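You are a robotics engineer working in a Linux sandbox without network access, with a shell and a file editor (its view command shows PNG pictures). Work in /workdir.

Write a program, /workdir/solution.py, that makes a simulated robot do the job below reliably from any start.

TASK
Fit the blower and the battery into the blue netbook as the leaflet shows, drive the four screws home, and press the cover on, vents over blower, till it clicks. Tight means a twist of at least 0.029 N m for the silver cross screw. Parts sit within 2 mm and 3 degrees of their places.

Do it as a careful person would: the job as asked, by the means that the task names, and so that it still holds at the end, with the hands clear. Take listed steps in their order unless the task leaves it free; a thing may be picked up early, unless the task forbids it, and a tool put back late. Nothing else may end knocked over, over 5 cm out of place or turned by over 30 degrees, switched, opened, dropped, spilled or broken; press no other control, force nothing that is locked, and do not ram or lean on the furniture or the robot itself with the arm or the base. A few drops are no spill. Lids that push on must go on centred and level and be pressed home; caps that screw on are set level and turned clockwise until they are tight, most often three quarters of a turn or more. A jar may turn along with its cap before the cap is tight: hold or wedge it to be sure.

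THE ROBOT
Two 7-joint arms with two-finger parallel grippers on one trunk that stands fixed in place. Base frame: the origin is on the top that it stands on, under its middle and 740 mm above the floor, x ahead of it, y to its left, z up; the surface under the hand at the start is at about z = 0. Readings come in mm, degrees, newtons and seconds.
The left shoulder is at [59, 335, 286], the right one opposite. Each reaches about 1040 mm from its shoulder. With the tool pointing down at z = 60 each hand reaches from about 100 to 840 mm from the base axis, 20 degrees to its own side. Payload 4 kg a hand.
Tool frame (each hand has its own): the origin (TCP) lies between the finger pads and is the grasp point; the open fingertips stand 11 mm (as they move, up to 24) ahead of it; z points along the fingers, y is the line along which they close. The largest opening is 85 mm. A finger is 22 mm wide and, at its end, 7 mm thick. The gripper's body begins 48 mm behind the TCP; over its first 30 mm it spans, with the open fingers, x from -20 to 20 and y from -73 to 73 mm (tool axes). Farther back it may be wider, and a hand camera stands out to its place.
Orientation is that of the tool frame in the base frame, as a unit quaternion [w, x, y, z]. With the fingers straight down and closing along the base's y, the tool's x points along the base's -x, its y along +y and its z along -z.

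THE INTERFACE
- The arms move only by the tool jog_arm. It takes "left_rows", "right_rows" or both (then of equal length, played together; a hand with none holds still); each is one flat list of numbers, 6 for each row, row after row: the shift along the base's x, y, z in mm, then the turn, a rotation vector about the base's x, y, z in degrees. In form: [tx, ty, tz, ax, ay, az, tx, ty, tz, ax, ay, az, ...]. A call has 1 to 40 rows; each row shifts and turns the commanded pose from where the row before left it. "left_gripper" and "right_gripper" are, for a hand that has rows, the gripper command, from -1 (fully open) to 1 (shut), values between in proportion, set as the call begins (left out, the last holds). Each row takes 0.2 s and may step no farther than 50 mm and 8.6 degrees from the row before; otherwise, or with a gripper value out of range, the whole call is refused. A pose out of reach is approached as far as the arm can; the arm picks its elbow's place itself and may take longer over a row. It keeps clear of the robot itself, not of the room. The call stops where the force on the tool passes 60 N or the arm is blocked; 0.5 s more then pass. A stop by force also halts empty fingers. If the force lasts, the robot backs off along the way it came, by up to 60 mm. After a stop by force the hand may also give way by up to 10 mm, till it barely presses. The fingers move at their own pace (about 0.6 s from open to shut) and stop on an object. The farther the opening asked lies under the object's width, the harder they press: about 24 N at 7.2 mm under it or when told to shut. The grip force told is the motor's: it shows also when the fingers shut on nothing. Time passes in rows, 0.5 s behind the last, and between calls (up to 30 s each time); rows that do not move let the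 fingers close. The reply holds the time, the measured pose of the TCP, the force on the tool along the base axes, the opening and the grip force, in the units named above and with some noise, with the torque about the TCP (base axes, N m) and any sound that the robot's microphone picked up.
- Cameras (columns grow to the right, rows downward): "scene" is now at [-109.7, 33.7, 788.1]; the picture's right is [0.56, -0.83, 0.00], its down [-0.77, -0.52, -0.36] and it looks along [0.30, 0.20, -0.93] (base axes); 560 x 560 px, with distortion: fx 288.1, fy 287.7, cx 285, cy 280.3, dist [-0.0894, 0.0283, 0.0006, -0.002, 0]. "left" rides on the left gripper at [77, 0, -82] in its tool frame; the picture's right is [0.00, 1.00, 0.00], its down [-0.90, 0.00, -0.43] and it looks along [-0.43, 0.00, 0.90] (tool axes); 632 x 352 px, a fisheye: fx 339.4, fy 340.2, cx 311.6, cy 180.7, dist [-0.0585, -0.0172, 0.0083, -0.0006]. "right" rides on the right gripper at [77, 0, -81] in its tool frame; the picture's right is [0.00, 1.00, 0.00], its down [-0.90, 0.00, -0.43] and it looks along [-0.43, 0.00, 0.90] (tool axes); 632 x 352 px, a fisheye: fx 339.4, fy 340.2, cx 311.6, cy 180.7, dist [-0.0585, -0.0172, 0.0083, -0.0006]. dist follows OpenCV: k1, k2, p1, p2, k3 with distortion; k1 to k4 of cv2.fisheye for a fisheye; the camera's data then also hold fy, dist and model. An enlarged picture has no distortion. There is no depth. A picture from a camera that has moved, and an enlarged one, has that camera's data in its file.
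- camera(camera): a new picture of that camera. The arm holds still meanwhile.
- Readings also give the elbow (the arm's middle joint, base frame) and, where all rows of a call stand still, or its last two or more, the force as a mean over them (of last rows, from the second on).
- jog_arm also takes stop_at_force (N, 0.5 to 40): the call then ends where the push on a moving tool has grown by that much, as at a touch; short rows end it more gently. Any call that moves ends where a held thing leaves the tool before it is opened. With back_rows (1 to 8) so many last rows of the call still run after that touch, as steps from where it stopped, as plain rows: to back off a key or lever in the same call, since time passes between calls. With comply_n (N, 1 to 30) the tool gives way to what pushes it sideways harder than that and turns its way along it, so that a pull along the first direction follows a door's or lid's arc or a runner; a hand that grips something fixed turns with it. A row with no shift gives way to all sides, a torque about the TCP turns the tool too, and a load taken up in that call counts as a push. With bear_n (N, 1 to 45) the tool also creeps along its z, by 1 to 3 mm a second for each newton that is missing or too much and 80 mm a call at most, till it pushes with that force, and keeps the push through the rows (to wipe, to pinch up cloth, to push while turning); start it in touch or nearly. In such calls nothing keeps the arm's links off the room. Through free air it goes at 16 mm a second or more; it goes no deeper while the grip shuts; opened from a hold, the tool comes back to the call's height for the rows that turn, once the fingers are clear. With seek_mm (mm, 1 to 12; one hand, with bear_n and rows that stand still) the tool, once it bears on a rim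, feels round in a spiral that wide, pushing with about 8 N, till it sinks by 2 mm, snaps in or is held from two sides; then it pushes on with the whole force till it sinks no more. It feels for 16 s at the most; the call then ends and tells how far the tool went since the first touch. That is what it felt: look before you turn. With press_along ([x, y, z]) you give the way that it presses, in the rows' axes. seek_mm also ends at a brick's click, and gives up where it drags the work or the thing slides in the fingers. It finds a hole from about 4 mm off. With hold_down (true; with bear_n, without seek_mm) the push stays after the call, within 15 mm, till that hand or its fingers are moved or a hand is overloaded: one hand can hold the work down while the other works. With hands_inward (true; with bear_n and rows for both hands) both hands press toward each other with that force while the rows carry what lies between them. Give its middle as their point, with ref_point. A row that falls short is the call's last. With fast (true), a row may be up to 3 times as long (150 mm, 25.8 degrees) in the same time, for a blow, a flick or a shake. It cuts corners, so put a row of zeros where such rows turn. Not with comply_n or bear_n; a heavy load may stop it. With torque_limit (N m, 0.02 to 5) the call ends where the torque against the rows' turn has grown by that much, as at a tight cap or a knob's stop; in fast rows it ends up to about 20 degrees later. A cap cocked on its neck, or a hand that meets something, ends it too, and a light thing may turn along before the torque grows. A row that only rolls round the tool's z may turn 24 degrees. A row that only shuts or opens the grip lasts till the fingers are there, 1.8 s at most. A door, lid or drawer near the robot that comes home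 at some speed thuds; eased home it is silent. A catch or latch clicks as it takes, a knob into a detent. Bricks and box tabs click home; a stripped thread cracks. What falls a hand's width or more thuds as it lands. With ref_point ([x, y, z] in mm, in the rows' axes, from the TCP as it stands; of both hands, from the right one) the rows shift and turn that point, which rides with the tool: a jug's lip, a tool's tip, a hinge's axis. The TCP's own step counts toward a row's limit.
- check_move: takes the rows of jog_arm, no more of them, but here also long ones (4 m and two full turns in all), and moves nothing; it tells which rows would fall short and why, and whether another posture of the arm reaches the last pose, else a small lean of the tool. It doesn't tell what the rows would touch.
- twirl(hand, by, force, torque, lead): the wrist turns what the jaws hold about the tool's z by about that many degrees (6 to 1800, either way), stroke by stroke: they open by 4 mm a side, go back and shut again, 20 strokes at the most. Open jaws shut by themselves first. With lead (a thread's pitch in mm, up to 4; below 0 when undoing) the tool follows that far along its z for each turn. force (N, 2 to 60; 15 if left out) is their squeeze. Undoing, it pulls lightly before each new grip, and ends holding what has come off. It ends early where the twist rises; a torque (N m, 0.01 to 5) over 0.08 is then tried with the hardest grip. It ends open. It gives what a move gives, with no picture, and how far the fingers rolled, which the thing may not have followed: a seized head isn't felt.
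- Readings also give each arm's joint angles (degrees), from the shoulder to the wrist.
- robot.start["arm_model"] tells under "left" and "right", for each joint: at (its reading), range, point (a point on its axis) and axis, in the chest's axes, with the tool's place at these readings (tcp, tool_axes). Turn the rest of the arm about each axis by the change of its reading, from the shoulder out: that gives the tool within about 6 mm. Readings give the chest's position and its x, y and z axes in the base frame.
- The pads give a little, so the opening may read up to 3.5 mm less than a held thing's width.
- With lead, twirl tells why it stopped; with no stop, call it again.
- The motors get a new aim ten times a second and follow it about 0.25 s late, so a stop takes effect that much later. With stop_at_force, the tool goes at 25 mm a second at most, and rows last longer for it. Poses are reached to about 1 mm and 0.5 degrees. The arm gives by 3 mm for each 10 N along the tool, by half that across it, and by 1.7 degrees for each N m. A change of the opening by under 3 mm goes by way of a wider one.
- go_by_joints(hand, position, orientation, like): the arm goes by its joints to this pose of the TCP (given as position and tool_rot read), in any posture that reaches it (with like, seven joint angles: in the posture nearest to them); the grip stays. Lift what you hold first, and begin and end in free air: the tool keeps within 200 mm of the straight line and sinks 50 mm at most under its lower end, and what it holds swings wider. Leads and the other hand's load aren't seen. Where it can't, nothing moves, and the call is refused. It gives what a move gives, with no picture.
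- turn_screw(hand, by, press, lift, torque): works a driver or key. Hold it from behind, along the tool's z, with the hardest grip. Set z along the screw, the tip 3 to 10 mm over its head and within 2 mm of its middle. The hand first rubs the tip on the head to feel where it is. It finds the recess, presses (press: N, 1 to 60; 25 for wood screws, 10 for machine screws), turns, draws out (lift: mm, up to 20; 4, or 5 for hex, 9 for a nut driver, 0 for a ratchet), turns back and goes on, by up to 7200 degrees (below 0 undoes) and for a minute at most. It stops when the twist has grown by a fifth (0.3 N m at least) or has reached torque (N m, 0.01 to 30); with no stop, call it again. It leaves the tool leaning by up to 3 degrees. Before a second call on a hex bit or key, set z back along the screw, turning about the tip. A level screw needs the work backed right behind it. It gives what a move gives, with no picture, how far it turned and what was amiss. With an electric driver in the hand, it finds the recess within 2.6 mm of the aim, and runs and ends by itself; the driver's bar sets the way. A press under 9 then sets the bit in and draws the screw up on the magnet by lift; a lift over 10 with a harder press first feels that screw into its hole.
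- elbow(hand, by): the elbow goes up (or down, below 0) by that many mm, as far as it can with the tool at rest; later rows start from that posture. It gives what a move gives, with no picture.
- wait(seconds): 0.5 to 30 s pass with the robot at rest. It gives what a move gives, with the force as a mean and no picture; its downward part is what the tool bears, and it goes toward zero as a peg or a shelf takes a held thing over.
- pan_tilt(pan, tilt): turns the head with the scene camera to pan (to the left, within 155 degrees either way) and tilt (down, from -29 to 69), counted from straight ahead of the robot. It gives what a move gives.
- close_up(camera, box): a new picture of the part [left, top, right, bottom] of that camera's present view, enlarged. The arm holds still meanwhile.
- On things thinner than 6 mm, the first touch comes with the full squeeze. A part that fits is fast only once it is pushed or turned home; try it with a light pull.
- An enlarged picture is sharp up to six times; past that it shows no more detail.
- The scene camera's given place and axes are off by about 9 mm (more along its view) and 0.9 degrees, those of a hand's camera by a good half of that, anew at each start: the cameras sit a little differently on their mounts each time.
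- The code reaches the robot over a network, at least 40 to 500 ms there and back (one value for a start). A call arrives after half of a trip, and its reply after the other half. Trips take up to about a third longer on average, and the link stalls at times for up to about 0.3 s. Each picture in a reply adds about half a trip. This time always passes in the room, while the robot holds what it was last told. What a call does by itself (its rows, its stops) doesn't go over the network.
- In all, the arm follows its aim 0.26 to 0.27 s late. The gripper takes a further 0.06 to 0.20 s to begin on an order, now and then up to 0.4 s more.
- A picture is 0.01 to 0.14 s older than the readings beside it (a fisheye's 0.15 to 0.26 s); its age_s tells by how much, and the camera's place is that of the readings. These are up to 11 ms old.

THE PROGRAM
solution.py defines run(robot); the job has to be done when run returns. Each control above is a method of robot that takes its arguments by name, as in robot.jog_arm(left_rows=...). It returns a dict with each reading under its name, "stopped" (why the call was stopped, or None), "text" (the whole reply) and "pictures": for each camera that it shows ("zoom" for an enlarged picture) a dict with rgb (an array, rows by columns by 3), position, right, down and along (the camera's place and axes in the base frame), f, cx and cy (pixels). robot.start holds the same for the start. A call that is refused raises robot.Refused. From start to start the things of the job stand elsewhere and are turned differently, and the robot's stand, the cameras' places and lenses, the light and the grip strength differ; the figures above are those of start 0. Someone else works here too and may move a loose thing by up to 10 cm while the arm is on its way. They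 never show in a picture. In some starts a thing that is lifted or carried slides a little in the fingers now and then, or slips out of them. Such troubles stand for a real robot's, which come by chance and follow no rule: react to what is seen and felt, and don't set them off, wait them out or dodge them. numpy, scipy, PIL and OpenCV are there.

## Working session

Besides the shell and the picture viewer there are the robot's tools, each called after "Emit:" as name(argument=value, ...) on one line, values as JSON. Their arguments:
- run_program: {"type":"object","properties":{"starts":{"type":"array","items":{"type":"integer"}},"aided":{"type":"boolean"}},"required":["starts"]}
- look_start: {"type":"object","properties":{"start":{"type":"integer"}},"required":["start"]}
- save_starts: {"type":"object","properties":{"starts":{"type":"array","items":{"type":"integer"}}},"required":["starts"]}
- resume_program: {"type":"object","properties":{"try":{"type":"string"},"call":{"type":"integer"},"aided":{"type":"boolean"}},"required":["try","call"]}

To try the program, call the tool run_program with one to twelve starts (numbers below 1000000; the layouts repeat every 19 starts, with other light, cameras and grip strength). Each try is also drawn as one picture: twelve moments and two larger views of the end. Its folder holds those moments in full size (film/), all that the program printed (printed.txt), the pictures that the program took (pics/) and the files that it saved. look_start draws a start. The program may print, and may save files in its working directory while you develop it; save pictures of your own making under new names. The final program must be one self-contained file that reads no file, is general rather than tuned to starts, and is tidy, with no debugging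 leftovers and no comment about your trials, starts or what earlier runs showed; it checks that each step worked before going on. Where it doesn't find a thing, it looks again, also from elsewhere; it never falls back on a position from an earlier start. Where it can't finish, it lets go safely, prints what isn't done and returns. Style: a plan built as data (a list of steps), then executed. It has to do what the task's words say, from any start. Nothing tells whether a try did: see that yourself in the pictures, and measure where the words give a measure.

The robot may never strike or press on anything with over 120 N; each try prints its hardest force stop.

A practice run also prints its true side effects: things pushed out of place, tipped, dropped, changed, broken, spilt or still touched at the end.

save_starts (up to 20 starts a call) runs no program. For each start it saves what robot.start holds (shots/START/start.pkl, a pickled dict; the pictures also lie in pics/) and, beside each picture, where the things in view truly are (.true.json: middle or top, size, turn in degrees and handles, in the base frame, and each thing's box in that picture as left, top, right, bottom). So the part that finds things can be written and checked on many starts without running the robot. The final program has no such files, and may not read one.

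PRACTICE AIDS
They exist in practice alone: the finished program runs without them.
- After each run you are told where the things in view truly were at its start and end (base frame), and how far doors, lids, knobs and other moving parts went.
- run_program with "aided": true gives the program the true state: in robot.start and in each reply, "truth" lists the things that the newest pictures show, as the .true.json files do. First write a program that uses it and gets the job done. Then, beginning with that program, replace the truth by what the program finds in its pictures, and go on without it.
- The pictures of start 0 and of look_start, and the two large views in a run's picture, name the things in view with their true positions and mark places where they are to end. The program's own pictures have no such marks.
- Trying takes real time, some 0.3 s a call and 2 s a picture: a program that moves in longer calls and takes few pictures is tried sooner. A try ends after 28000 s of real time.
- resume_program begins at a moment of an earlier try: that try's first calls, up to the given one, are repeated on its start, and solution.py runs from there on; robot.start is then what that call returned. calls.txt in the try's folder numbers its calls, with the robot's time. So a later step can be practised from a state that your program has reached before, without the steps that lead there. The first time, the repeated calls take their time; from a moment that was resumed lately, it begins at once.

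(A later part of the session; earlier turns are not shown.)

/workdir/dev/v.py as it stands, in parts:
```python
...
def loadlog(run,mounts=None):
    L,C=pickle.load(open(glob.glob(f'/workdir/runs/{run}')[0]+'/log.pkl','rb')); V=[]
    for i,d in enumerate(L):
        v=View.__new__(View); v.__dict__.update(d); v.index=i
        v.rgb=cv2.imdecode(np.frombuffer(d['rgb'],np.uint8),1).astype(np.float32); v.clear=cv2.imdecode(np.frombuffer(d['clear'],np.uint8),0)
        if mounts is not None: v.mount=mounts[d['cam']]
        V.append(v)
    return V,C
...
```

```bash
cd /workdir; grep -v -E "best_grasp|measure DRIVER" runs/034_start0/trace.txt | sed -e "s/{'bear_n': 6, 'torque_limit': 0.07/{/" -e "s/hold screwdriver/hold/" | cut -c1-170 | head -220
```

```text
[0 p0 t0] STEP 7 drive the screw in hole 1 home
[0 p0 t0]   driving_stance right 0 -> Stance([225.2, 307.5, 128.0, -75.0, 0.0] [75.0, 57.0, 0.0, 47.0, -0.0, 76.0, 30.0] 36)
[0 p0 t0]   driving_stance left 0 -> Stance(None)
[0 p0 t0]   use right -> right
[3 p1 t641]   search FOOT [p0] -> Fit([487.6, -16.0, 0.0, 1.6, 0.0] 0.89 0.85)
[4 p1 t644]   jog {'right_gripper': 0.16666666666666674} [450.3, 21.1, 152.7, 134.9, 172.9] j3,7 [-1.0, 84.0] open 35.3 [0.4, -0.9, 0.1] [0.0, 0.02, 0.02] 
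[9 p2 t651]   fit_lying FOOT [p0 p1] -> Fit([487.8, -16.1, 0.0, 4.7, 0.0] 0.86 1.00)
[9 p2 t651]   measure FOOT [p1] -> Fit([487.8, -16.1, 0.0, 4.7, 0.0] 0.77 1.00)
[12 p2 t660]   jog {'right_gripper': 1.0} [488.2, -16.0, 111.3, 90.0, 179.8] j3,7 [-1.0, 53.0] open 22.4 [-0.6, 0.1, 1.1] [0.01, 0.02, 0.02] 
[13 p2 t661]   jog {'right_gripper': 0.16666666666666674} [488.1, -16.1, 111.3, 90.0, 179.8] j3,7 [-1.0, 53.0] open 35.3 [-0.1, 0.1, 0.6] [-0.03, 0.0, -0.03] 
[16 p2 t665]   jog {'right_gripper': 1.0} [488.0, -16.1, 111.4, 79.0, 179.7] j3,7 [0.0, 43.0] open 22.7 [-0.3, 0.8, 0.0] [0.03, 0.01, 0.0] 
[17 p2 t667]   jog {'right_gripper': 0.16666666666666674} [488.0, -16.1, 111.4, 79.0, 179.7] j3,7 [0.0, 43.0] open 35.5 [-0.6, 0.3, -0.8] [0.02, -0.01, 0.01] 
[20 p2 t672]   jog {'right_gripper': 1.0} [488.1, -16.1, 111.4, 63.1, 179.8] j3,7 [-0.0, 27.0] open 21.7 [-0.4, 0.4, 0.9] [0.03, 0.0, 0.0] 
[21 p2 t673]   jog {'right_gripper': 0.16666666666666674} [488.1, -16.1, 111.3, 63.1, 179.8] j3,7 [-0.0, 27.0] open 35.7 [0.6, 0.1, 0.3] [-0.03, -0.01, 0.01] 
[23 p2 t676]   jog {'right_gripper': 1.0} [488.6, -15.8, 111.2, 58.8, 179.8] j3,7 [-1.0, 22.0] open 21.2 [-1.0, 0.8, 0.8] [0.03, 0.02, 0.03] 
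[23 p2 t676]   hold [-0.3, -0.0, 105.2, 58.8, 179.8] -> None
[24 p2 t678]   take screwdriver -> True
[24 p2 t678]   driving_stance right 0 -> Stance([225.2, 308.2, 127.2, -76.2, 0.2] [75.0, 58.0, 0.0, 46.0, -0.0, 76.0, 28.0] 36)
[28 p3 t684]   hold [-0.7, 0.4, 105.2, 58.8, 179.7] -> None
[29 p4 t684]   measure NETBOOK [p3] -> Fit([285.6, 201.3, 0.0, -90.1, 0.0] 0.96 0.31)
[34 p4 t696]   feel [280.8, 284.8, 10.0, 45.0, 0.0] 10 -> -0.00
[34 p4 t696]   hold [-0.7, 0.4, 105.2, 58.8, 179.7] -> None
[37 p5 t699]   hold [-0.7, 0.3, 105.2, 58.8, 179.8] -> None
[40 p6 t703]   hold [-0.6, 0.3, 105.2, 58.8, 179.8] -> None
[40 p6 t703]   screw_heads [p5] [225.6, 308.5, 27.0] -> [Head([225.7, 309.1, 15.0] 0.84 0.16)]
[42 p6 t711]   jog {} [225.7, 309.0, 23.4, -135.0, 0.4] j3,7 [31.0, -139.0] open 21.2 [0.1, -1.2, 6.7] [-0.17, 0.12, -0.01] 
[46 p7 t720]   hold [-0.5, 0.6, 105.2, 58.8, 179.6] -> None
[46 p7 t720]   screw_heads [p6] [225.7, 309.1, 26.4] -> [Head([225.5, 308.5, 14.4] 0.84 0.23)]
[48 p7 t728]   jog {} [225.6, 308.2, 23.0, -135.0, 0.2] j3,7 [29.0, -140.0] open 21.2 [-1.3, -2.0, 4.4] [-0.21, 0.11, 0.02] 
[52 p8 t737]   hold [-0.9, 1.2, 105.2, 58.8, 179.4] -> None
[52 p8 t737]   screw_heads [p7] [225.5, 308.5, 26.0] -> [Head([225.9, 308.8, 14.0] 0.86 0.25)]
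[54 p8 t745]   jog {} [224.7, 308.1, 22.5, -134.7, 0.6] j3,7 [26.0, -141.0] open 21.2 [-1.2, -1.4, 5.5] [-0.26, 0.09, 0.0] 
[58 p9 t753]   hold [-1.0, 1.2, 105.2, 58.8, 179.4] -> None
[58 p9 t753]   screw_heads [p8] [225.9, 308.8, 25.5] -> [Head([225.9, 308.8, 13.5] 0.86 0.21)]
[60 p9 t762]   jog {} [225.0, 308.3, 22.0, -135.0, 0.5] j3,7 [25.0, -142.0] open 21.2 [-1.7, -0.8, 3.9] [-0.2, 0.14, 0.01] 
[64 p10 t770]   hold [-1.2, 1.1, 105.2, 58.8, 179.4] -> None
[64 p10 t770]   screw_heads [p9] [225.9, 308.8, 25.0] -> [Head([226.0, 308.8, 13.0] 0.83 0.29)]
[66 p10 t778]   jog {} [225.0, 307.9, 21.7, -134.9, 0.1] j3,7 [24.0, -142.0] open 21.2 [-1.1, -1.6, 5.2] [-0.21, 0.15, 0.02] 
[70 p11 t787]   hold [-1.4, 0.9, 105.2, 58.8, 179.4] -> None
[70 p11 t787]   screw_heads [p10] [226.0, 308.8, 24.7] -> [Head([225.9, 308.9, 12.7] 0.86 0.32)]
[72 p11 t795]   jog {} [224.9, 308.3, 21.4, -134.9, 0.8] j3,7 [23.0, -142.0] open 21.2 [0.2, -1.8, 5.7] [-0.13, 0.05, -0.01] 
[76 p12 t804]   hold [-1.1, 0.8, 105.2, 58.8, 179.5] -> None
[76 p12 t804]   screw_heads [p11] [225.9, 308.9, 24.4] -> [Head([226.0, 309.0, 12.4] 0.86 0.33)]
[78 p12 t812]   jog {} [225.6, 308.5, 21.2, -134.7, 0.1] j3,7 [23.0, -142.0] open 21.2 [-1.7, -2.4, 4.2] [-0.18, 0.06, 0.02] 
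[82 p13 t820]   hold [-1.5, 0.9, 105.2, 58.8, 179.3] -> None
[82 p13 t820]   screw_heads [p12] [226.0, 309.0, 24.2] -> [Head([225.8, 309.0, 12.2] 0.86 0.20)]
[84 p13 t829]   jog {} [225.1, 308.9, 20.6, -135.0, 0.1] j3,7 [23.0, -143.0] open 21.2 [-1.6, -1.1, 4.5] [-0.13, 0.08, -0.02] 
[88 p14 t837]   hold [-1.3, 0.7, 105.2, 58.8, 179.4] -> None
[88 p14 t837]   screw_heads [p13] [225.8, 309.0, 23.6] -> [Head([226.1, 309.1, 11.6] 0.86 0.19)]
[90 p14 t846]   jog {} [225.5, 308.9, 20.2, -134.9, 0.3] j3,7 [22.0, -143.0] open 21.2 [-1.7, -2.4, 4.6] [-0.32, 0.14, -0.01] 
[94 p15 t854]   hold [-1.3, 0.8, 105.2, 58.8, 179.5] -> None
[94 p15 t854]   screw_heads [p14] [226.1, 309.1, 23.2] -> [Head([226.0, 309.2, 11.2] 0.86 0.22)]
[96 p15 t863]   jog {} [225.6, 308.6, 19.6, -134.9, 0.3] j3,7 [22.0, -143.0] open 21.2 [-1.1, -2.1, 4.8] [-0.24, 0.14, -0.02] 
[100 p16 t872]   hold [-1.6, 1.0, 105.2, 58.8, 179.3] -> None
[100 p16 t872]   screw_heads [p15] [226.0, 309.2, 22.6] -> [Head([226.2, 308.9, 10.6] 0.87 0.28)]
[102 p16 t880]   jog {} [225.3, 308.8, 19.6, -134.9, 0.4] j3,7 [22.0, -143.0] open 21.2 [-0.6, -3.4, 5.7] [-0.24, 0.06, 0.0] 
[106 p17 t889]   hold [-1.4, 0.8, 105.2, 58.8, 179.4] -> None
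[106 p17 t889]   screw_heads [p16] [226.2, 308.9, 22.6] -> [Head([226.1, 309.6, 10.6] 0.88 0.29)]
[108 p17 t897]   jog {} [225.8, 308.7, 19.1, -134.9, 0.6] j3,7 [22.0, -143.0] open 21.2 [-0.6, -1.8, 6.4] [-0.21, 0.08, -0.01] 
[112 p18 t906]   hold [-1.3, 0.9, 105.2, 58.8, 179.4] -> None
[112 p18 t906]   screw_heads [p17] [226.1, 309.6, 22.1] -> [Head([226.2, 309.6, 10.1] 0.88 0.32)]
[114 p18 t912]   jog {} [226.3, 308.7, 18.9, -20.3, 0.5] j3,7 [-0.0, -37.0] open 21.2 [0.4, -0.3, 1.4] [0.03, 0.0, 0.02] stopped in row 12 (right hand): the torque grew b
[120 p18 t921]   twist -> 0.01
[127 p18 t931]   twist -> 0.02
[134 p18 t941]   twist -> 0.04
[139 p19 t949]   hold [-1.4, 0.9, 105.2, 58.8, 179.4] -> None
[139 p19 t949]   screw_heads [p18] [226.2, 309.6, 22.0] -> [Head([226.5, 309.9, 10.0] 0.87 0.21)]
[141 p19 t953]   jog {} [226.7, 310.0, 19.6, 42.6, 0.4] j3,7 [-13.0, 21.0] open 21.2 [-1.0, -0.4, 0.6] [0.03, -0.03, 0.0] stopped in row 5 (right hand): the torque grew b
[147 p19 t962]   twist -> -0.02
[154 p19 t973]   twist -> -0.01
[161 p19 t983]   twist -> -0.01
[166 p20 t990]   hold [-1.1, 1.0, 105.2, 58.8, 179.5] -> None
[166 p20 t990]   screw_heads [p19] [226.5, 309.9, 22.0] -> [Head([226.8, 309.6, 10.0] 0.87 0.36)]
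[169 p20 t995]   jog {} [227.2, 309.6, 19.7, 42.5, 0.1] j3,7 [-13.0, 21.0] open 21.2 [-0.3, 0.8, 0.6] [0.02, 0.01, 0.02] stopped in row 5 (right hand): the torque grew by
[175 p20 t1004]   twist -> -0.00
[182 p20 t1014]   twist -> 0.00
[189 p20 t1024]   twist -> 0.01
[194 p21 t1031]   hold [-1.9, 0.8, 105.2, 58.8, 179.2] -> None
[194 p21 t1031]   screw_heads [p20] [226.8, 309.6, 22.0] -> [Head([226.3, 309.3, 10.0] 0.88 0.24)]
[196 p21 t1035]   jog {} [226.7, 309.0, 19.6, 42.0, 0.2] j3,7 [-13.0, 21.0] open 21.2 [-0.9, -0.3, 0.5] [-0.02, 0.01, 0.02] stopped in row 5 (right hand): the torque grew
[202 p21 t1044]   twist -> -0.01
[209 p21 t1054]   twist -> 0.00
[216 p21 t1064]   twist -> -0.01
[221 p22 t1070]   hold [-1.6, 0.7, 105.2, 58.8, 179.4] -> None
[221 p22 t1070]   screw_heads [p21] [226.3, 309.3, 22.0] -> [Head([226.5, 309.5, 10.0] 0.88 0.25)]
[223 p22 t1074]   jog {} [226.3, 309.1, 19.6, 41.7, 0.2] j3,7 [-13.0, 21.0] open 21.2 [0.0, 0.6, 0.0] [0.03, 0.07, -0.05] stopped in row 5 (right hand): the torque grew b
[229 p22 t1083]   twist -> -0.02
[236 p22 t1093]   twist -> 0.00
[243 p22 t1104]   twist -> 0.00
[248 p23 t1110]   hold [-1.9, 0.5, 105.2, 58.8, 179.2] -> None
[248 p23 t1110]   screw_heads [p22] [226.5, 309.5, 22.0] -> [Head([226.4, 309.5, 10.0] 0.87 0.21)]
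[250 p23 t1116]   jog {} [227.2, 309.1, 18.7, -45.3, 0.3] j3,7 [5.0, -60.0] open 21.2 [-0.1, 0.7, 0.7] [-0.01, 0.02, 0.01] stopped in row 16 (right hand): the torque grew
[256 p23 t1125]   twist -> 0.00
[263 p23 t1136]   twist -> 0.04
[270 p23 t1146]   twist -> 0.05
[275 p24 t1154]   hold [-3.3, 0.6, 105.1, 58.8, 178.4] -> None
[275 p24 t1154]   screw_heads [p23] [226.4, 309.5, 22.0] -> [Head([227.8, 310.4, 10.0] 0.86 0.26)]
[277 p24 t1159]   jog {} [227.9, 310.4, 18.7, 18.6, 0.4] j3,7 [-8.0, -1.0] open 21.2 [0.2, 0.5, 0.7] [-0.02, 0.04, 0.01] stopped in row 8 (right hand): the torque grew by
[283 p24 t1168]   twist -> 0.00
[290 p24 t1178]   twist -> 0.09
[292 p24 t1181] STEP 8 drive the screw in hole 2 home
[292 p24 t1181]   driving_stance right 1 -> Stance([268.6, 261.4, 128.0, -90.0, 0.0] [71.0, 52.0, 0.0, 58.0, -0.0, 70.0, 19.0] 36)
[292 p24 t1181]   driving_stance left 1 -> Stance([268.6, 261.4, 128.0, -135.0, 0.0] [18.0, 7.0, 0.0, 141.0, 0.0, 32.0, -63.0] 35)
[292 p24 t1181]   driving_stance right 1 -> Stance([268.5, 261.8, 127.2, -91.2, 1.6] [70.0, 51.0, 0.0, 60.0, -1.0, 67.0, 19.0] 36)
[297 p25 t1190]   hold [-3.6, 0.4, 105.1, 58.8, 178.2] -> None
[298 p26 t1190]   measure NETBOOK [p25] -> Fit([287.4, 203.6, 0.0, -91.0, 0.0] 0.92 0.47)
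[302 p26 t1201]   feel [283.2, 250.4, 10.0, 30.0, 0.0] 10 -> -0.60
[302 p26 t1201]   hold [-3.6, 0.4, 104.5, 58.8, 178.2] -> None
[305 p27 t1204]   hold [-3.1, 0.7, 104.6, 58.8, 178.5] -> None
[308 p28 t1208]   hold [-3.5, 0.5, 104.5, 58.8, 178.2] -> None
[308 p28 t1208]   screw_heads [p27] [271.2, 263.9, 27.0] -> [Head([271.8, 263.8, 15.0] 0.81 0.19)]
[310 p28 t1216]   jog {, 'comply_n': 1.5} [270.9, 263.3, 23.1, -150.0, 0.9] j3,7 [35.0, -146.0] open 21.2 [-1.1, -0.5, 6.9] [-0.07, 0.09, 0.03] 
[314 p29 t1224]   hold [-3.9, 0.8, 104.5, 58.8, 178.0] -> None
[314 p29 t1224]   screw_heads [p28] [271.8, 263.8, 26.1] -> [Head([271.8, 263.8, 14.1] 0.79 0.16)]
[316 p29 t1233]   jog {, 'comply_n': 1.5} [270.5, 263.3, 22.8, -150.0, 0.7] j3,7 [33.0, -147.0] open 21.2 [0.2, -0.6, 5.4] [-0.12, -0.06, 0.0] 
[320 p30 t1241]   hold [-4.1, 0.6, 104.5, 58.8, 177.9] -> None
[320 p30 t1241]   screw_heads [p29] [271.8, 263.8, 25.8] -> [Head([271.9, 263.6, 13.8] 0.80 0.26)]
[322 p30 t1250]   jog {, 'comply_n': 1.5} [270.8, 263.3, 22.4, -149.8, 0.5] j3,7 [31.0, -148.0] open 21.2 [-0.7, -1.3, 7.2] [-0.18, 0.01, -0.02] 
[326 p31 t1258]   hold [-3.6, 0.9, 104.5, 58.8, 178.2] -> None
[326 p31 t1258]   screw_heads [p30] [271.9, 263.6, 25.4] -> [Head([271.9, 264.0, 13.4] 0.83 0.35)]
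[328 p31 t1266]   jog {, 'comply_n': 1.5} [270.6, 263.0, 22.0, -150.0, 0.7] j3,7 [29.0, -148.0] open 21.2 [-0.8, -1.3, 5.0] [-0.2, 0.0, 0.0] 
[332 p32 t1275]   hold [-4.2, 0.9, 104.5, 58.8, 177.8] -> None
[332 p32 t1275]   screw_heads [p31] [271.9, 264.0, 25.0] -> [Head([271.9, 263.7, 13.0] 0.83 0.31)]
[334 p32 t1283]   jog {, 'comply_n': 1.5} [270.7, 263.3, 21.6, -150.0, 0.9] j3,7 [28.0, -149.0] open 21.2 [-0.4, -1.3, 6.7] [-0.15, 0.1, -0.04] 
[338 p33 t1292]   hold [-4.0, 0.8, 104.5, 58.8, 177.9] -> None
[338 p33 t1292]   screw_heads [p32] [271.9, 263.7, 24.6] -> [Head([271.9, 264.0, 12.6] 0.86 0.36)]
[340 p33 t1300]   jog {, 'comply_n': 1.5} [270.7, 263.1, 21.5, -149.6, 1.2] j3,7 [27.0, -149.0] open 21.2 [-0.3, -1.4, 6.1] [-0.15, 0.06, 0.01] 
[344 p34 t1308]   hold [-4.3, 0.6, 104.5, 58.8, 177.8] -> None
[344 p34 t1308]   screw_heads [p33] [271.9, 264.0, 24.5] -> [Head([271.9, 263.8, 12.5] 0.84 0.32)]
[346 p34 t1317]   jog {, 'comply_n': 1.5} [270.7, 263.9, 21.0, -149.8, 0.9] j3,7 [27.0, -150.0] open 21.2 [-0.4, -1.5, 5.2] [-0.09, -0.02, 0.04] 
[350 p35 t1325]   hold [-3.7, 0.5, 104.5, 58.8, 178.1] -> None
[350 p35 t1325]   screw_heads [p34] [271.9, 263.8, 24.0] -> [Head([271.7, 264.1, 12.0] 0.83 0.35)]
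[352 p35 t1333]   jog {, 'comply_n': 1.5} [270.9, 263.2, 20.8, -150.0, 0.8] j3,7 [26.0, -150.0] open 21.2 [-0.7, -1.6, 5.6] [-0.22, 0.05, 0.0] 
[356 p36 t1341]   hold [-4.0, 0.6, 104.5, 58.8, 178.0] -> None
[356 p36 t1341]   screw_heads [p35] [271.7, 264.1, 23.8] -> [Head([271.9, 264.0, 11.8] 0.86 0.36)]
[358 p36 t1350]   jog {, 'comply_n': 1.5} [270.9, 263.4, 20.2, -149.8, 0.9] j3,7 [26.0, -150.0] open 21.2 [-0.9, -0.3, 6.1] [-0.13, -0.02, -0.01] 
[362 p37 t1359]   hold [-4.1, 0.5, 104.5, 58.8, 177.9] -> None
[362 p37 t1359]   screw_heads [p36] [271.9, 264.0, 23.2] -> [Head([271.6, 264.0, 11.2] 0.85 0.35)]
[364 p37 t1367]   jog {, 'comply_n': 1.5} [271.0, 263.9, 19.9, -150.0, 0.7] j3,7 [26.0, -150.0] open 21.2 [0.0, 0.5, 4.4] [0.0, 0.01, -0.02] 
[368 p38 t1375]   hold [-3.8, 0.8, 104.5, 58.8, 178.1] -> None
[368 p38 t1375]   screw_heads [p37] [271.6, 264.0, 22.9] -> [Head([272.1, 264.1, 10.9] 0.85 0.34)]
[370 p38 t1384]   jog {, 'comply_n': 1.5} [270.4, 263.3, 19.7, -149.8, 1.1] j3,7 [26.0, -150.0] open 21.2 [0.2, -1.7, 5.5] [-0.15, 0.05, 0.0] 
[374 p39 t1392]   hold [-4.0, 0.6, 104.5, 58.8, 178.0] -> None
[374 p39 t1392]   screw_heads [p38] [272.1, 264.1, 22.7] -> [Head([271.9, 264.1, 10.7] 0.86 0.32)]
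[376 p39 t1400]   jog {, 'comply_n': 1.5} [270.7, 263.6, 19.1, -149.8, 0.9] j3,7 [26.0, -150.0] open 21.2 [-0.4, -1.9, 5.0] [-0.15, 0.05, 0.02] 
[380 p40 t1408]   hold [-4.3, 0.5, 104.5, 58.8, 177.8] -> None
[380 p40 t1408]   screw_heads [p39] [271.9, 264.1, 22.1] -> [Head([271.8, 264.0, 10.1] 0.86 0.42)]
[382 p40 t1414]   jog {, 'comply_n': 1.5} [271.7, 263.7, 19.1, -12.1, 0.5] j3,7 [-4.0, -26.0] open 21.2 [0.1, -0.1, 0.4] [0.02, 0.04, 0.03] stopped in row 9 (right hand):
[388 p40 t1423]   twist -> 0.00
[395 p40 t1433]   twist -> 0.02
[402 p40 t1443]   twist -> 0.03
[407 p41 t1450]   hold [-4.3, 0.5, 104.5, 58.8, 177.8] -> None
[407 p41 t1450]   screw_heads [p40] [271.8, 264.0, 22.1] -> [Head([272.3, 264.6, 10.1] 0.85 0.24)]
[410 p41 t1457]   jog {, 'comply_n': 1.5} [271.9, 263.6, 19.2, -38.2, 0.7] j3,7 [2.0, -50.0] open 21.2 [0.0, -0.1, 0.6] [0.02, 0.06, 0.0] stopped in row 13 (right hand): 
[416 p41 t1466]   twist -> -0.00
[423 p41 t1476]   twist -> 0.05
[430 p41 t1487]   twist -> 0.06
[432 p41 t1491] STEP 9 drive the screw in hole 3 home
[432 p41 t1491]   driving_stance right 2 -> Stance([274.8, 134.4, 127.4, -105.2, 6.0] [62.0, 36.0, 0.0, 92.0, -7.0, 49.0, 17.0] 11)
[432 p41 t1491]   driving_stance left 2 -> Stance([278.9, 138.4, 127.4, -134.9, 6.0] [40.0, 18.0, 0.0, 124.0, -2.0, 43.0, -84.0] 11)
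[432 p41 t1491]   driving_stance right 2 -> Stance([263.6, 153.7, 126.0, -91.2, 4.2] [69.0, 40.0, 0.0, 83.0, 4.0, 59.0, 17.0] 11)
[437 p42 t1502]   hold [-4.0, 0.8, 104.5, 58.8, 178.0] -> None
[438 p43 t1502]   measure NETBOOK [p42] -> Fit([288.5, 204.2, 0.0, -91.4, 0.0] 0.90 0.61)
[441 p43 t1512]   feel [282.3, 157.5, 10.0, 30.0, 6.0] 10 -> -0.26
[441 p43 t1512]   hold [-4.0, 0.8, 104.3, 58.8, 178.0] -> None
[444 p44 t1515]   hold [-3.8, 0.8, 104.3, 58.8, 178.1] -> None
[447 p45 t1518]   hold [-3.8, 0.8, 104.3, 58.8, 178.1] -> None
[447 p45 t1518]   screw_heads [p44] [270.0, 144.7, 27.0] -> [Head([269.7, 145.2, 15.0] 0.72 0.14)]
[449 p45 t1527]   jog {} [269.2, 144.1, 23.3, -150.1, 6.2] j3,7 [43.0, -140.0] open 21.2 [-2.8, -2.0, 4.9] [-0.23, 0.19, -0.05] 
[453 p46 t1535]   hold [-3.6, 0.5, 104.3, 58.8, 178.2] -> None
[453 p46 t1535]   screw_heads [p45] [269.7, 145.2, 26.3] -> [Head([269.5, 145.2, 14.3] 0.68 0.20)]
[455 p46 t1544]   jog {} [269.2, 144.9, 22.7, -149.9, 5.7] j3,7 [41.0, -140.0] open 21.2 [-1.1, -1.1, 6.7] [-0.27, 0.08, -0.01] 
[459 p47 t1552]   hold [-2.5, 0.8, 104.3, 58.8, 178.9] -> None
[459 p47 t1552]   screw_heads [p46] [269.5, 145.2, 25.7] -> [Head([269.9, 145.1, 13.7] 0.59 0.17)]
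[461 p47 t1560]   jog {} [268.8, 143.7, 22.7, -150.2, 6.4] j3,7 [38.0, -142.0] open 21.2 [-1.5, -2.0, 6.4] [-0.24, 0.12, -0.03] 
[465 p48 t1569]   hold [-3.1, 0.9, 104.3, 58.8, 178.5] -> None
[465 p48 t1569]   screw_heads [p47] [269.9, 145.1, 25.7] -> [Head([269.9, 145.0, 13.7] 0.72 0.23)]
[467 p48 t1577]   jog {} [268.9, 144.2, 22.2, -150.0, 6.2] j3,7 [38.0, -143.0] open 21.2 [-1.8, -1.0, 4.0] [-0.14, 0.1, 0.02] 
[471 p49 t1585]   hold [-3.2, 0.8, 104.3, 58.8, 178.4] -> None
[471 p49 t1585]   screw_heads [p48] [269.9, 145.0, 25.2] -> [Head([269.6, 144.8, 13.2] 0.74 0.25)]
[473 p49 t1594]   jog {} [268.7, 144.2, 21.8, -149.8, 6.3] j3,7 [38.0, -143.0] open 21.2 [-1.6, -0.6, 6.4] [-0.15, 0.12, -0.06] 
[477 p50 t1602]   hold [-3.1, 0.8, 104.3, 58.8, 178.5] -> None
[477 p50 t1602]   screw_heads [p49] [269.6, 144.8, 24.8] -> [Head([269.8, 145.2, 12.8] 0.74 0.26)]
[479 p50 t1610]   jog {} [269.2, 143.6, 21.5, -149.9, 6.5] j3,7 [36.0, -144.0] open 21.2 [-2.0, -1.4, 4.7] [-0.05, 0.16, -0.01] 
[483 p51 t1619]   hold [-3.2, 0.6, 104.3, 58.8, 178.5] -> None
[483 p51 t1619]   screw_heads [p50] [269.8, 145.2, 24.5] -> [Head([269.8, 145.1, 12.5] 0.75 0.27)]
[485 p51 t1627]   jog {} [269.2, 144.3, 21.2, -150.0, 6.2] j3,7 [35.0, -144.0] open 21.2 [-2.4, -2.3, 4.8] [-0.14, 0.13, -0.01] 
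[489 p52 t1636]   hold [-3.6, 0.6, 104.3, 58.8, 178.3] -> None
[489 p52 t1636]   screw_heads [p51] [269.8, 145.1, 24.2] -> [Head([269.9, 144.9, 12.2] 0.75 0.30)]
[491 p52 t1644]   jog {} [269.2, 144.4, 20.9, -149.9, 6.1] j3,7 [34.0, -144.0] open 21.2 [-1.5, -1.4, 5.9] [-0.18, 0.05, -0.02] 
[495 p53 t1652]   hold [-3.6, 0.8, 104.3, 58.8, 178.2] -> None
[495 p53 t1652]   screw_heads [p52] [269.9, 144.9, 23.9] -> [Head([269.9, 145.1, 11.9] 0.75 0.28)]
[497 p53 t1661]   jog {} [269.4, 144.4, 20.3, -150.2, 6.0] j3,7 [34.0, -145.0] open 21.2 [-1.6, -0.9, 6.0] [-0.21, 0.25, -0.01] 
[501 p54 t1669]   hold [-3.2, 0.7, 104.3, 58.8, 178.5] -> None
[501 p54 t1669]   screw_heads [p53] [269.9, 145.1, 23.3] -> [Head([269.9, 145.3, 11.3] 0.75 0.23)]
[503 p54 t1678]   jog {} [269.3, 143.8, 20.1, -149.7, 6.6] j3,7 [33.0, -145.0] open 21.2 [-2.6, -2.4, 3.5] [-0.18, 0.24, -0.02] 
[507 p55 t1686]   hold [-3.3, 0.4, 104.3, 58.8, 178.4] -> None
[507 p55 t1686]   screw_heads [p54] [269.9, 145.3, 23.1] -> [Head([269.6, 145.0, 11.1] 0.78 0.20)]
[509 p55 t1694]   jog {} [269.5, 144.4, 19.7, -150.1, 6.2] j3,7 [33.0, -146.0] open 21.2 [-1.0, -1.8, 5.7] [-0.23, 0.07, -0.05] 
[513 p56 t1703]   hold [-3.3, 0.9, 104.3, 58.8, 178.4] -> None
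[513 p56 t1703]   screw_heads [p55] [269.6, 145.0, 22.7] -> [Head([270.1, 145.2, 10.7] 0.79 0.26)]
[515 p56 t1711]   jog {} [269.1, 143.9, 19.2, -150.1, 6.7] j3,7 [33.0, -146.0] open 21.2 [-0.3, -1.2, 6.7] [-0.16, 0.1, -0.04] 
[519 p57 t1720]   hold [-4.1, 0.8, 104.3, 58.8, 177.9] -> None
[519 p57 t1720]   screw_heads [p56] [270.1, 145.2, 22.2] -> [Head([270.0, 145.1, 10.2] 0.78 0.22)]
[521 p57 t1725]   jog {} [270.0, 144.0, 19.1, -40.6, 6.2] j3,7 [4.0, -53.0] open 21.2 [-0.1, -0.5, 1.5] [-0.03, 0.05, 0.01] stopped in row 13 (right hand): the torque gre
[527 p57 t1734]   twist -> 0.01
[534 p57 t1744]   twist -> -0.00
[541 p57 t1755]   twist -> 0.01
[546 p58 t1762]   hold [-3.6, 0.7, 104.3, 58.8, 178.3] -> None
[546 p58 t1762]   screw_heads [p57] [270.0, 145.1, 22.1] -> [Head([270.2, 145.7, 10.1] 0.78 0.20)]
[548 p58 t1768]   jog {} [271.2, 144.3, 19.1, -49.8, 6.0] j3,7 [7.0, -61.0] open 21.2 [0.1, 0.5, 0.2] [0.02, -0.01, 0.01] stopped in row 15 (right hand): the torque grew 
[554 p58 t1777]   twist -> -0.00
[561 p58 t1788]   twist -> 0.03
[568 p58 t1798]   twist -> 0.05
[573 p59 t1806]   hold [-5.1, 0.6, 104.2, 58.8, 177.4] -> None
[573 p59 t1806]   screw_heads [p58] [270.2, 145.7, 22.1] -> [Head([270.0, 145.4, 10.1] 0.78 0.21)]
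[575 p59 t1811]   jog {} [270.2, 145.0, 18.8, 14.3, 6.3] j3,7 [-11.0, -6.0] open 21.2 [-0.3, 0.4, -0.1] [0.06, 0.0, -0.01] stopped in row 7 (right hand): the torque grew 
[581 p59 t1820]   twist -> -0.01
[588 p59 t1830]   twist -> 0.05
[595 p59 t1841]   twist -> 0.04
```

```bash
cd /workdir; grep -v -E "best_grasp|measure DRIVER" runs/034_start0/trace.txt | sed -e "s/{'bear_n': 6, 'torque_limit': 0.07/{/" -e "s/hold screwdriver/hold/" | cut -c1-200 | awk '/STEP 11/{p=1} p'; grep -E "twist|STEP|stopped" runs/034_start0/trace.txt | tail -32 | cut -c1-220 | head -24; cd dev; python3 -c "
from v import *
V,C=loadlog('034_start0')
for i in range(112,142):
    c,a,r,_=C[i]
    if 't' in r: print(i,c,r['t'],r['right_position'],r['right_contact_force'],r['right_torque'],r['right_joint angles'][6],r['stopped'] or '')
print(C[113][2]['text']); print(len(V))
for v in V[-8:]: print(v.index,v.tag,[(t['name'],t['centre'],t['yaw'],t['tilt']) for t in v.truth if 'netbook' in t['name'] or 'cross screw' in t['name']])
"
```

```text
[784 p78 t2224] STEP 11 put the screwdriver back
[786 p78 t2228]    !! go_by_joints heard: thud
[789 p79 t2232]   search FOOT [p78] -> Fit([488.1, -16.4, 0.0, -3.6, 0.0] 0.85 1.00)
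[792 p80 t2236]   hold [-7.0, 0.0, 103.5, 58.9, 176.2] -> None
[796 p80 t2250]   feel [488.1, -16.4, 6.0, 0.0, 0.0] 38 -> -0.40
[797 p80 t2252]   jog {'right_gripper': 0.29107981220657286} [486.7, -16.7, 4.5, -45.1, 0.1] j3,7 [-0.0, -25.0] open 29.8 [-0.3, 0.3, 0.0] [-0.03, -0.01, 0.02] 
[798 p80 t2254] STEP 12 press the cover on
[804 p81 t2268]   search NETBOOK [p80] -> Fit([277.2, 186.4, 9.0, -96.0, 0.6] 0.86 0.67)
[815 p85 t2294]   measure NETBOOK [p81 p82 p83 p84] -> Fit([277.9, 184.1, -0.5, -99.4, 0.0] 0.29 1.00)
[819 p86 t2301]   search NETBOOK [p85] -> Fit([281.2, 168.7, 9.6, -96.0, 0.2] 0.85 0.88)
[830 p90 t2327]   measure NETBOOK [p86 p87 p88 p89] -> Fit([281.7, 178.1, -0.2, -96.2, 0.0] 0.90 1.00)
[830 p90 t2327]   use left -> left
[835 p91 t2339]   search COVER [p90] -> Fit([177.6, 555.8, 16.0, 115.1, 0.0] 0.99 1.00)
[836 p91 t2342]   jog {'left_gripper': 0.43661971830985913} [186.1, 524.3, 247.0, 120.1, 155.1] j3,7 [2.0, -112.0] open 23.4 [-0.2, 0.8, 0.7] [0.0, -0.01, -0.02] 
[840 p92 t2350]   fit_lying COVER [p90 p91] -> Fit([177.6, 555.8, 16.0, 115.1, 0.0] 0.99 1.00)
[840 p92 t2350]   measure COVER [p91] -> Fit([177.6, 555.8, 16.0, 115.1, 0.0] 0.99 0.59)
[843 p92 t2357]   jog {'left_gripper': 1.0} [108.7, 528.6, 48.8, 114.9, 169.9] j3,7 [-1.0, -19.0] open 10.0 [-0.1, -0.2, 0.5] [-0.25, -0.15, 0.03] 
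[843 p92 t2357]   hold cover [1.4, 74.1, 32.6, -0.2, 169.9] -> None
[844 p92 t2359]   take cover -> True
[851 p93 t2373]   measure COVER [p92] -> Fit([281.8, 177.6, 48.2, -96.1, 0.3] 0.96 0.20)
[851 p93 t2373]   measure COVER [p92] -> Fit([281.8, 177.6, 48.2, -96.1, 0.3] 0.96 0.20)
[851 p93 t2373]   hold cover [1.3, 73.7, 33.3, -0.0, 170.0] -> None
[853 p93 t2380]   feel [281.7, 178.1, 19.0, -96.2, 0.0] 12 -> 0.84
[854 p93 t2382]    !! jog_arm heard: snap
[854 p93 t2382]   jog {'bear_n': 8} [281.8, 178.2, 18.9, -96.1, 0.3] j3,7 [1.0, 45.0] open 10.0 [0.1, -0.4, 6.1] [0.21, -0.04, 0.12] 
[856 p93 t2385]   jog {'left_gripper': 0.5539906103286385} [281.8, 178.2, 18.8, -96.1, 0.3] j3,7 [1.0, 45.0] open 19.6 [0.8, 0.8, -0.6] [-0.04, -0.02, 0.02] 
[860 p94 t2391]   search COVER [p93] -> Fit([281.9, 178.2, 18.9, -96.2, 0.0] 0.99 0.97)
[860 p94 t2391] STEP 13 take the hands away
[862 p94 t2398] END wall 2112 cpu 16 {'go_by_joints': (217, 354), 'wait': (364, 621), 'close_up': (94, 146), 'jog_arm': (187, 977)}
[432 p41 t1491] STEP 9 drive the screw in hole 3 home
[521 p57 t1725]   jog {'bear_n': 6, 'torque_limit': 0.07} [270.0, 144.0, 19.1, -40.6, 6.2] j3,7 [4.0, -53.0] open 21.2 [-0.1, -0.5, 1.5] [-0.03, 0.05, 0.01] stopped in row 13 (right hand): the torque grew by the amount a
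[527 p57 t1734]   twist -> 0.01
[534 p57 t1744]   twist -> -0.00
[541 p57 t1755]   twist -> 0.01
[548 p58 t1768]   jog {'bear_n': 6, 'torque_limit': 0.07} [271.2, 144.3, 19.1, -49.8, 6.0] j3,7 [7.0, -61.0] open 21.2 [0.1, 0.5, 0.2] [0.02, -0.01, 0.01] stopped in row 15 (right hand): the torque grew by the amount ask
[554 p58 t1777]   twist -> -0.00
[561 p58 t1788]   twist -> 0.03
[568 p58 t1798]   twist -> 0.05
[575 p59 t1811]   jog {'bear_n': 6, 'torque_limit': 0.07} [270.2, 145.0, 18.8, 14.3, 6.3] j3,7 [-11.0, -6.0] open 21.2 [-0.3, 0.4, -0.1] [0.06, 0.0, -0.01] stopped in row 7 (right hand): the torque grew by the amount ask
[581 p59 t1820]   twist -> -0.01
[588 p59 t1830]   twist -> 0.05
[595 p59 t1841]   twist -> 0.04
[603 p60 t1853]   jog {'bear_n': 6, 'torque_limit': 0.07} [271.0, 146.0, 18.6, -3.1, 5.5] j3,7 [-6.0, -21.0] open 21.2 [0.5, 0.6, 0.7] [0.08, -0.02, 0.02] stopped in row 9 (right hand): the torque grew by the amount aske
[609 p60 t1862]   twist -> -0.01
[616 p60 t1873]   twist -> 0.05
[623 p60 t1883]   twist -> 0.08
[625 p60 t1886] STEP 10 drive the screw in hole 4 home
[714 p76 t2119]   jog {'bear_n': 6, 'torque_limit': 0.07} [225.4, 99.0, 19.0, -42.4, 0.5] j3,7 [7.0, -53.0] open 21.2 [-0.5, -1.0, 0.3] [0.04, 0.07, 0.02] stopped in row 13 (right hand): the torque grew by the amount ask
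[720 p76 t2128]   twist -> 0.00
[727 p76 t2138]   twist -> 0.02
[734 p76 t2148]   twist -> 0.03
[741 p77 t2160]   jog {'bear_n': 6, 'torque_limit': 0.07} [226.1, 99.3, 19.0, 22.8, 0.1] j3,7 [-13.0, 5.0] open 21.2 [0.0, -1.2, -0.3] [0.0, 0.01, 0.01] stopped in row 6 (right hand): the torque grew by the amount asked;
[747 p77 t2169]   twist -> -0.01
112 go_by_joints 907.9 [226.3, 310.5, 130.4] [1.0, 0.7, -1.1] [-0.01, 0.01, 0.03] 23.5 
113 jog_arm 912.0 [226.8, 310.0, 124.1] [0.4, -0.3, 1.4] [0.03, 0.0, 0.02] -36.8 stopped in row 12 (right hand): the torque grew by the amount asked; the commanded pose is now the measured one
114 wait 913.5 [226.7, 310.1, 124.1] [-0.2, 0.1, -0.1] [0.07, -0.03, 0.0] -36.8 
115 wait 915.0 [226.7, 310.1, 124.1] [0.8, 0.0, -0.8] [0.05, 0.0, -0.01] -36.8 
116 wait 916.5 [226.7, 310.1, 124.1] [-0.1, 0.8, -0.2] [0.05, 0.0, 0.02] -36.8 
117 wait 917.9 [226.7, 310.1, 124.1] [-0.2, -0.1, 0.0] [0.0, 0.01, 0.0] -36.8 
118 wait 919.4 [226.7, 310.1, 124.1] [0.4, 0.1, 0.2] [0.03, 0.01, 0.05] -36.8 
119 wait 920.9 [226.7, 310.1, 124.1] [0.1, -0.3, 0.9] [-0.05, 0.03, -0.01] -36.8 
120 jog_arm 922.1 [226.9, 309.9, 124.1] [0.0, 0.6, 0.3] [-0.04, -0.03, 0.07] -44.1 
121 wait 923.7 [226.9, 309.9, 124.1] [-0.2, -0.2, 0.6] [0.01, -0.03, 0.01] -44.1 
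122 wait 925.2 [226.9, 309.9, 124.1] [0.6, -0.3, 0.0] [-0.07, -0.03, 0.02] -44.1 
123 wait 926.8 [227.0, 309.9, 124.1] [0.2, 0.3, -0.4] [-0.01, -0.02, 0.03] -44.1 
124 wait 928.4 [227.0, 309.9, 124.1] [-0.1, -0.7, 0.5] [-0.05, -0.03, 0.04] -44.1 
125 wait 929.9 [227.0, 309.9, 124.1] [-0.1, -0.4, -0.9] [-0.03, 0.02, 0.01] -44.1 
126 wait 931.3 [227.0, 309.9, 124.1] [0.8, 1.2, 0.2] [-0.02, -0.04, 0.02] -44.1 
127 jog_arm 932.6 [226.2, 309.8, 124.2] [0.3, -0.1, 0.4] [-0.08, -0.08, 0.12] -51.7 
128 wait 934.1 [226.6, 309.8, 124.1] [0.7, 1.1, -1.2] [-0.09, -0.13, 0.06] -51.8 
129 wait 935.5 [226.6, 309.7, 124.1] [0.9, -0.4, -0.2] [-0.01, -0.12, 0.05] -51.9 
130 wait 937.0 [226.6, 309.8, 124.1] [1.4, 0.4, 0.5] [-0.05, -0.11, 0.0] -51.9 
131 wait 938.5 [226.6, 309.7, 124.1] [1.4, -0.1, 0.2] [0.0, -0.06, 0.03] -51.9 
132 wait 940.0 [226.6, 309.7, 124.1] [0.4, 0.0, 0.1] [-0.04, -0.04, 0.04] -51.9 
133 wait 941.4 [226.6, 309.7, 124.1] [1.5, -0.9, -0.8] [0.0, -0.1, 0.05] -51.9 
134 jog_arm 942.7 [226.4, 309.7, 124.2] [-0.1, 0.5, -0.6] [-0.01, -0.09, 0.13] -59.0 
135 go_by_joints 944.1 [226.7, 308.8, 137.9] [0.6, -1.0, -6.6] [-0.05, -0.08, 0.05] -59.2 
136 jog_arm 947.3 [225.1, 309.5, 141.5] [0.3, -0.8, 0.3] [0.0, 0.04, 0.02] 24.2 
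137 wait 948.7 [225.2, 309.6, 141.3] [0.9, 0.0, -0.9] [-0.01, -0.01, 0.0] 24.0 
139 go_by_joints 950.8 [226.4, 310.7, 129.9] [0.9, 0.1, 0.0] [0.01, 0.0, 0.02] 24.0 
140 jog_arm 952.8 [226.2, 311.3, 124.8] [-1.0, -0.4, 0.6] [0.03, -0.03, 0.0] 21.4 stopped in row 5 (right hand): the torque grew by the amount asked; the commanded pose is now the measured one
141 wait 954.3 [226.4, 311.3, 124.8] [0.0, 0.6, -0.3] [0.01, 0.04, 0.0] 21.4 
t: 912.0
left_position: [294.6, 330.2, 1015.9]
left_tool_rot: [0.751, 0.123, 0.632, 0.145]
left_contact_force: [0.1, -0.3, 0.6]
left_torque: [-0.02, 0.01, -0.01]
left_opening: 85.2
left_gripper_force: 0.0
left_joint angles: [-1.8, -24.9, 1.1, 44.8, -3.3, 60.4, -156.4]
left_elbow: [-119.4, 331.8, 664.9]
right_position: [226.8, 310.0, 124.1]
right_tool_rot: [-0.001, 0.944, 0.33, 0.0]
right_contact_force: [0.4, -0.3, 1.4]
right_torque: [0.03, 0.0, 0.02]
right_opening: 21.2
right_gripper_force: 24.1
right_joint angles: [75.1, 57.8, -0.4, 46.2, 0.3, 75.9, -36.8]
right_elbow: [155.5, 12.2, 508.0]
right joints allow a turn about the tool's z of: [150.0, -230.0]
chest position: [0.1, 0.1, 285.8]
chest axes: [[1.0, 0.0, 0.0], [0.0, 1.0, 0.0], [0.0, 0.0, 1.0]]
head pan, tilt: [0.1, 68.8]
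stopped in row 12 (right hand): the torque grew by the amount asked; the commanded pose is now the measured one
94
86 12:look<calibrate<use [('netbook blower', [333.0, 258.0, 14.0], -96.0, 0), ('flat netbook battery', [238.0, 183.0, 15.0], -96.0, 0), ('silver cross screw', [233.0, 291.0, 16.0], -16.0, 0), ('silver cross screw', [210.0, 78.0, 16.0], 156.0, 0), ('silver cross screw', [271.0, 240.0, 16.0], -81.0, 0), ('silver cross screw', [258.0, 120.0, 16.0], 46.0, 0), ('blue netbook cover', [177.0, 556.0, 23.0], 115.0, 0), ('blue netbook', [281.0, 178.0, 13.0], -96.0, 0), ('green cross screwdriver', [485.0, -17.0, 70.0], -166.0, 2)]
87 12:look<calibrate<use [('netbook blower', [333.0, 258.0, 14.0], -96.0, 0), ('flat netbook battery', [238.0, 183.0, 15.0], -96.0, 0), ('silver cross screw', [233.0, 291.0, 16.0], -16.0, 0), ('silver cross screw', [210.0, 78.0, 16.0], 156.0, 0), ('silver cross screw', [271.0, 240.0, 16.0], -81.0, 0), ('silver cross screw', [258.0, 120.0, 16.0], 46.0, 0), ('blue netbook cover', [177.0, 556.0, 23.0], 115.0, 0), ('blue netbook', [281.0, 178.0, 13.0], -96.0, 0), ('green cross screwdriver', [485.0, -17.0, 70.0], -166.0, 2)]
88 12:look<calibrate<use [('netbook blower', [333.0, 258.0, 14.0], -96.0, 0), ('flat netbook battery', [238.0, 183.0, 15.0], -96.0, 0), ('silver cross screw', [233.0, 291.0, 16.0], -16.0, 0), ('silver cross screw', [210.0, 78.0, 16.0], 156.0, 0), ('silver cross screw', [271.0, 240.0, 16.0], -81.0, 0), ('silver cross screw', [258.0, 120.0, 16.0], 46.0, 0), ('blue netbook cover', [177.0, 556.0, 23.0], 115.0, 0), ('blue netbook', [281.0, 178.0, 13.0], -96.0, 0), ('green cross screwdriver', [485.0, -17.0, 70.0], -166.0, 2)]
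89 12:look<calibrate<use [('netbook blower', [333.0, 258.0, 14.0], -96.0, 0), ('flat netbook battery', [238.0, 183.0, 15.0], -96.0, 0), ('silver cross screw', [233.0, 291.0, 16.0], -16.0, 0), ('silver cross screw', [210.0, 78.0, 16.0], 156.0, 0), ('silver cross screw', [271.0, 240.0, 16.0], -81.0, 0), ('silver cross screw', [258.0, 120.0, 16.0], 46.0, 0), ('blue netbook cover', [177.0, 556.0, 23.0], 115.0, 0), ('blue netbook', [281.0, 178.0, 13.0], -96.0, 0), ('green cross screwdriver', [485.0, -17.0, 70.0], -166.0, 2)]
90 12:look<view_of<locate [('netbook blower', [333.0, 258.0, 14.0], -96.0, 0), ('flat netbook battery', [238.0, 183.0, 15.0], -96.0, 0), ('silver cross screw', [233.0, 291.0, 16.0], -16.0, 0), ('silver cross screw', [210.0, 78.0, 16.0], 156.0, 0), ('silver cross screw', [271.0, 240.0, 16.0], -81.0, 0), ('silver cross screw', [258.0, 120.0, 16.0], 46.0, 0), ('blue netbook cover', [177.0, 556.0, 23.0], 115.0, 0), ('blue netbook', [281.0, 178.0, 13.0], -96.0, 0)]
91 12:look<confirm<take [('netbook blower', [333.0, 258.0, 14.0], -96.0, 0), ('flat netbook battery', [238.0, 183.0, 15.0], -96.0, 0), ('silver cross screw', [233.0, 291.0, 16.0], -16.0, 0), ('silver cross screw', [210.0, 78.0, 16.0], 156.0, 0), ('silver cross screw', [271.0, 240.0, 16.0], -81.0, 0), ('silver cross screw', [258.0, 120.0, 16.0], 46.0, 0), ('blue netbook cover', [177.0, 556.0, 23.0], 115.0, 0), ('blue netbook', [281.0, 178.0, 13.0], -96.0, 0)]
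92 12:look<check_grip<fit_cover [('netbook blower', [333.0, 258.0, 14.0], -96.0, 0), ('flat netbook battery', [238.0, 183.0, 15.0], -96.0, 0), ('silver cross screw', [233.0, 291.0, 16.0], -16.0, 0), ('silver cross screw', [210.0, 78.0, 16.0], 156.0, 0), ('silver cross screw', [271.0, 240.0, 16.0], -81.0, 0), ('silver cross screw', [258.0, 120.0, 16.0], 46.0, 0), ('blue netbook cover', [281.0, 178.0, 55.0], -96.0, 0), ('blue netbook', [281.0, 178.0, 13.0], -96.0, 0), ('green cross screwdriver', [485.0, -17.0, 70.0], -166.0, 2)]
93 12:look<view_of<locate [('netbook blower', [333.0, 258.0, 14.0], -96.0, 0), ('flat netbook battery', [238.0, 183.0, 15.0], -96.0, 0), ('silver cross screw', [233.0, 291.0, 16.0], -16.0, 0), ('silver cross screw', [210.0, 78.0, 16.0], 156.0, 0), ('silver cross screw', [271.0, 239.0, 16.0], -81.0, 0), ('silver cross screw', [258.0, 120.0, 16.0], 46.0, 0), ('blue netbook cover', [281.0, 178.0, 26.0], -96.0, 0), ('blue netbook', [281.0, 178.0, 13.0], -96.0, 0), ('green cross screwdriver', [485.0, -17.0, 70.0], -166.0, 2)]
```

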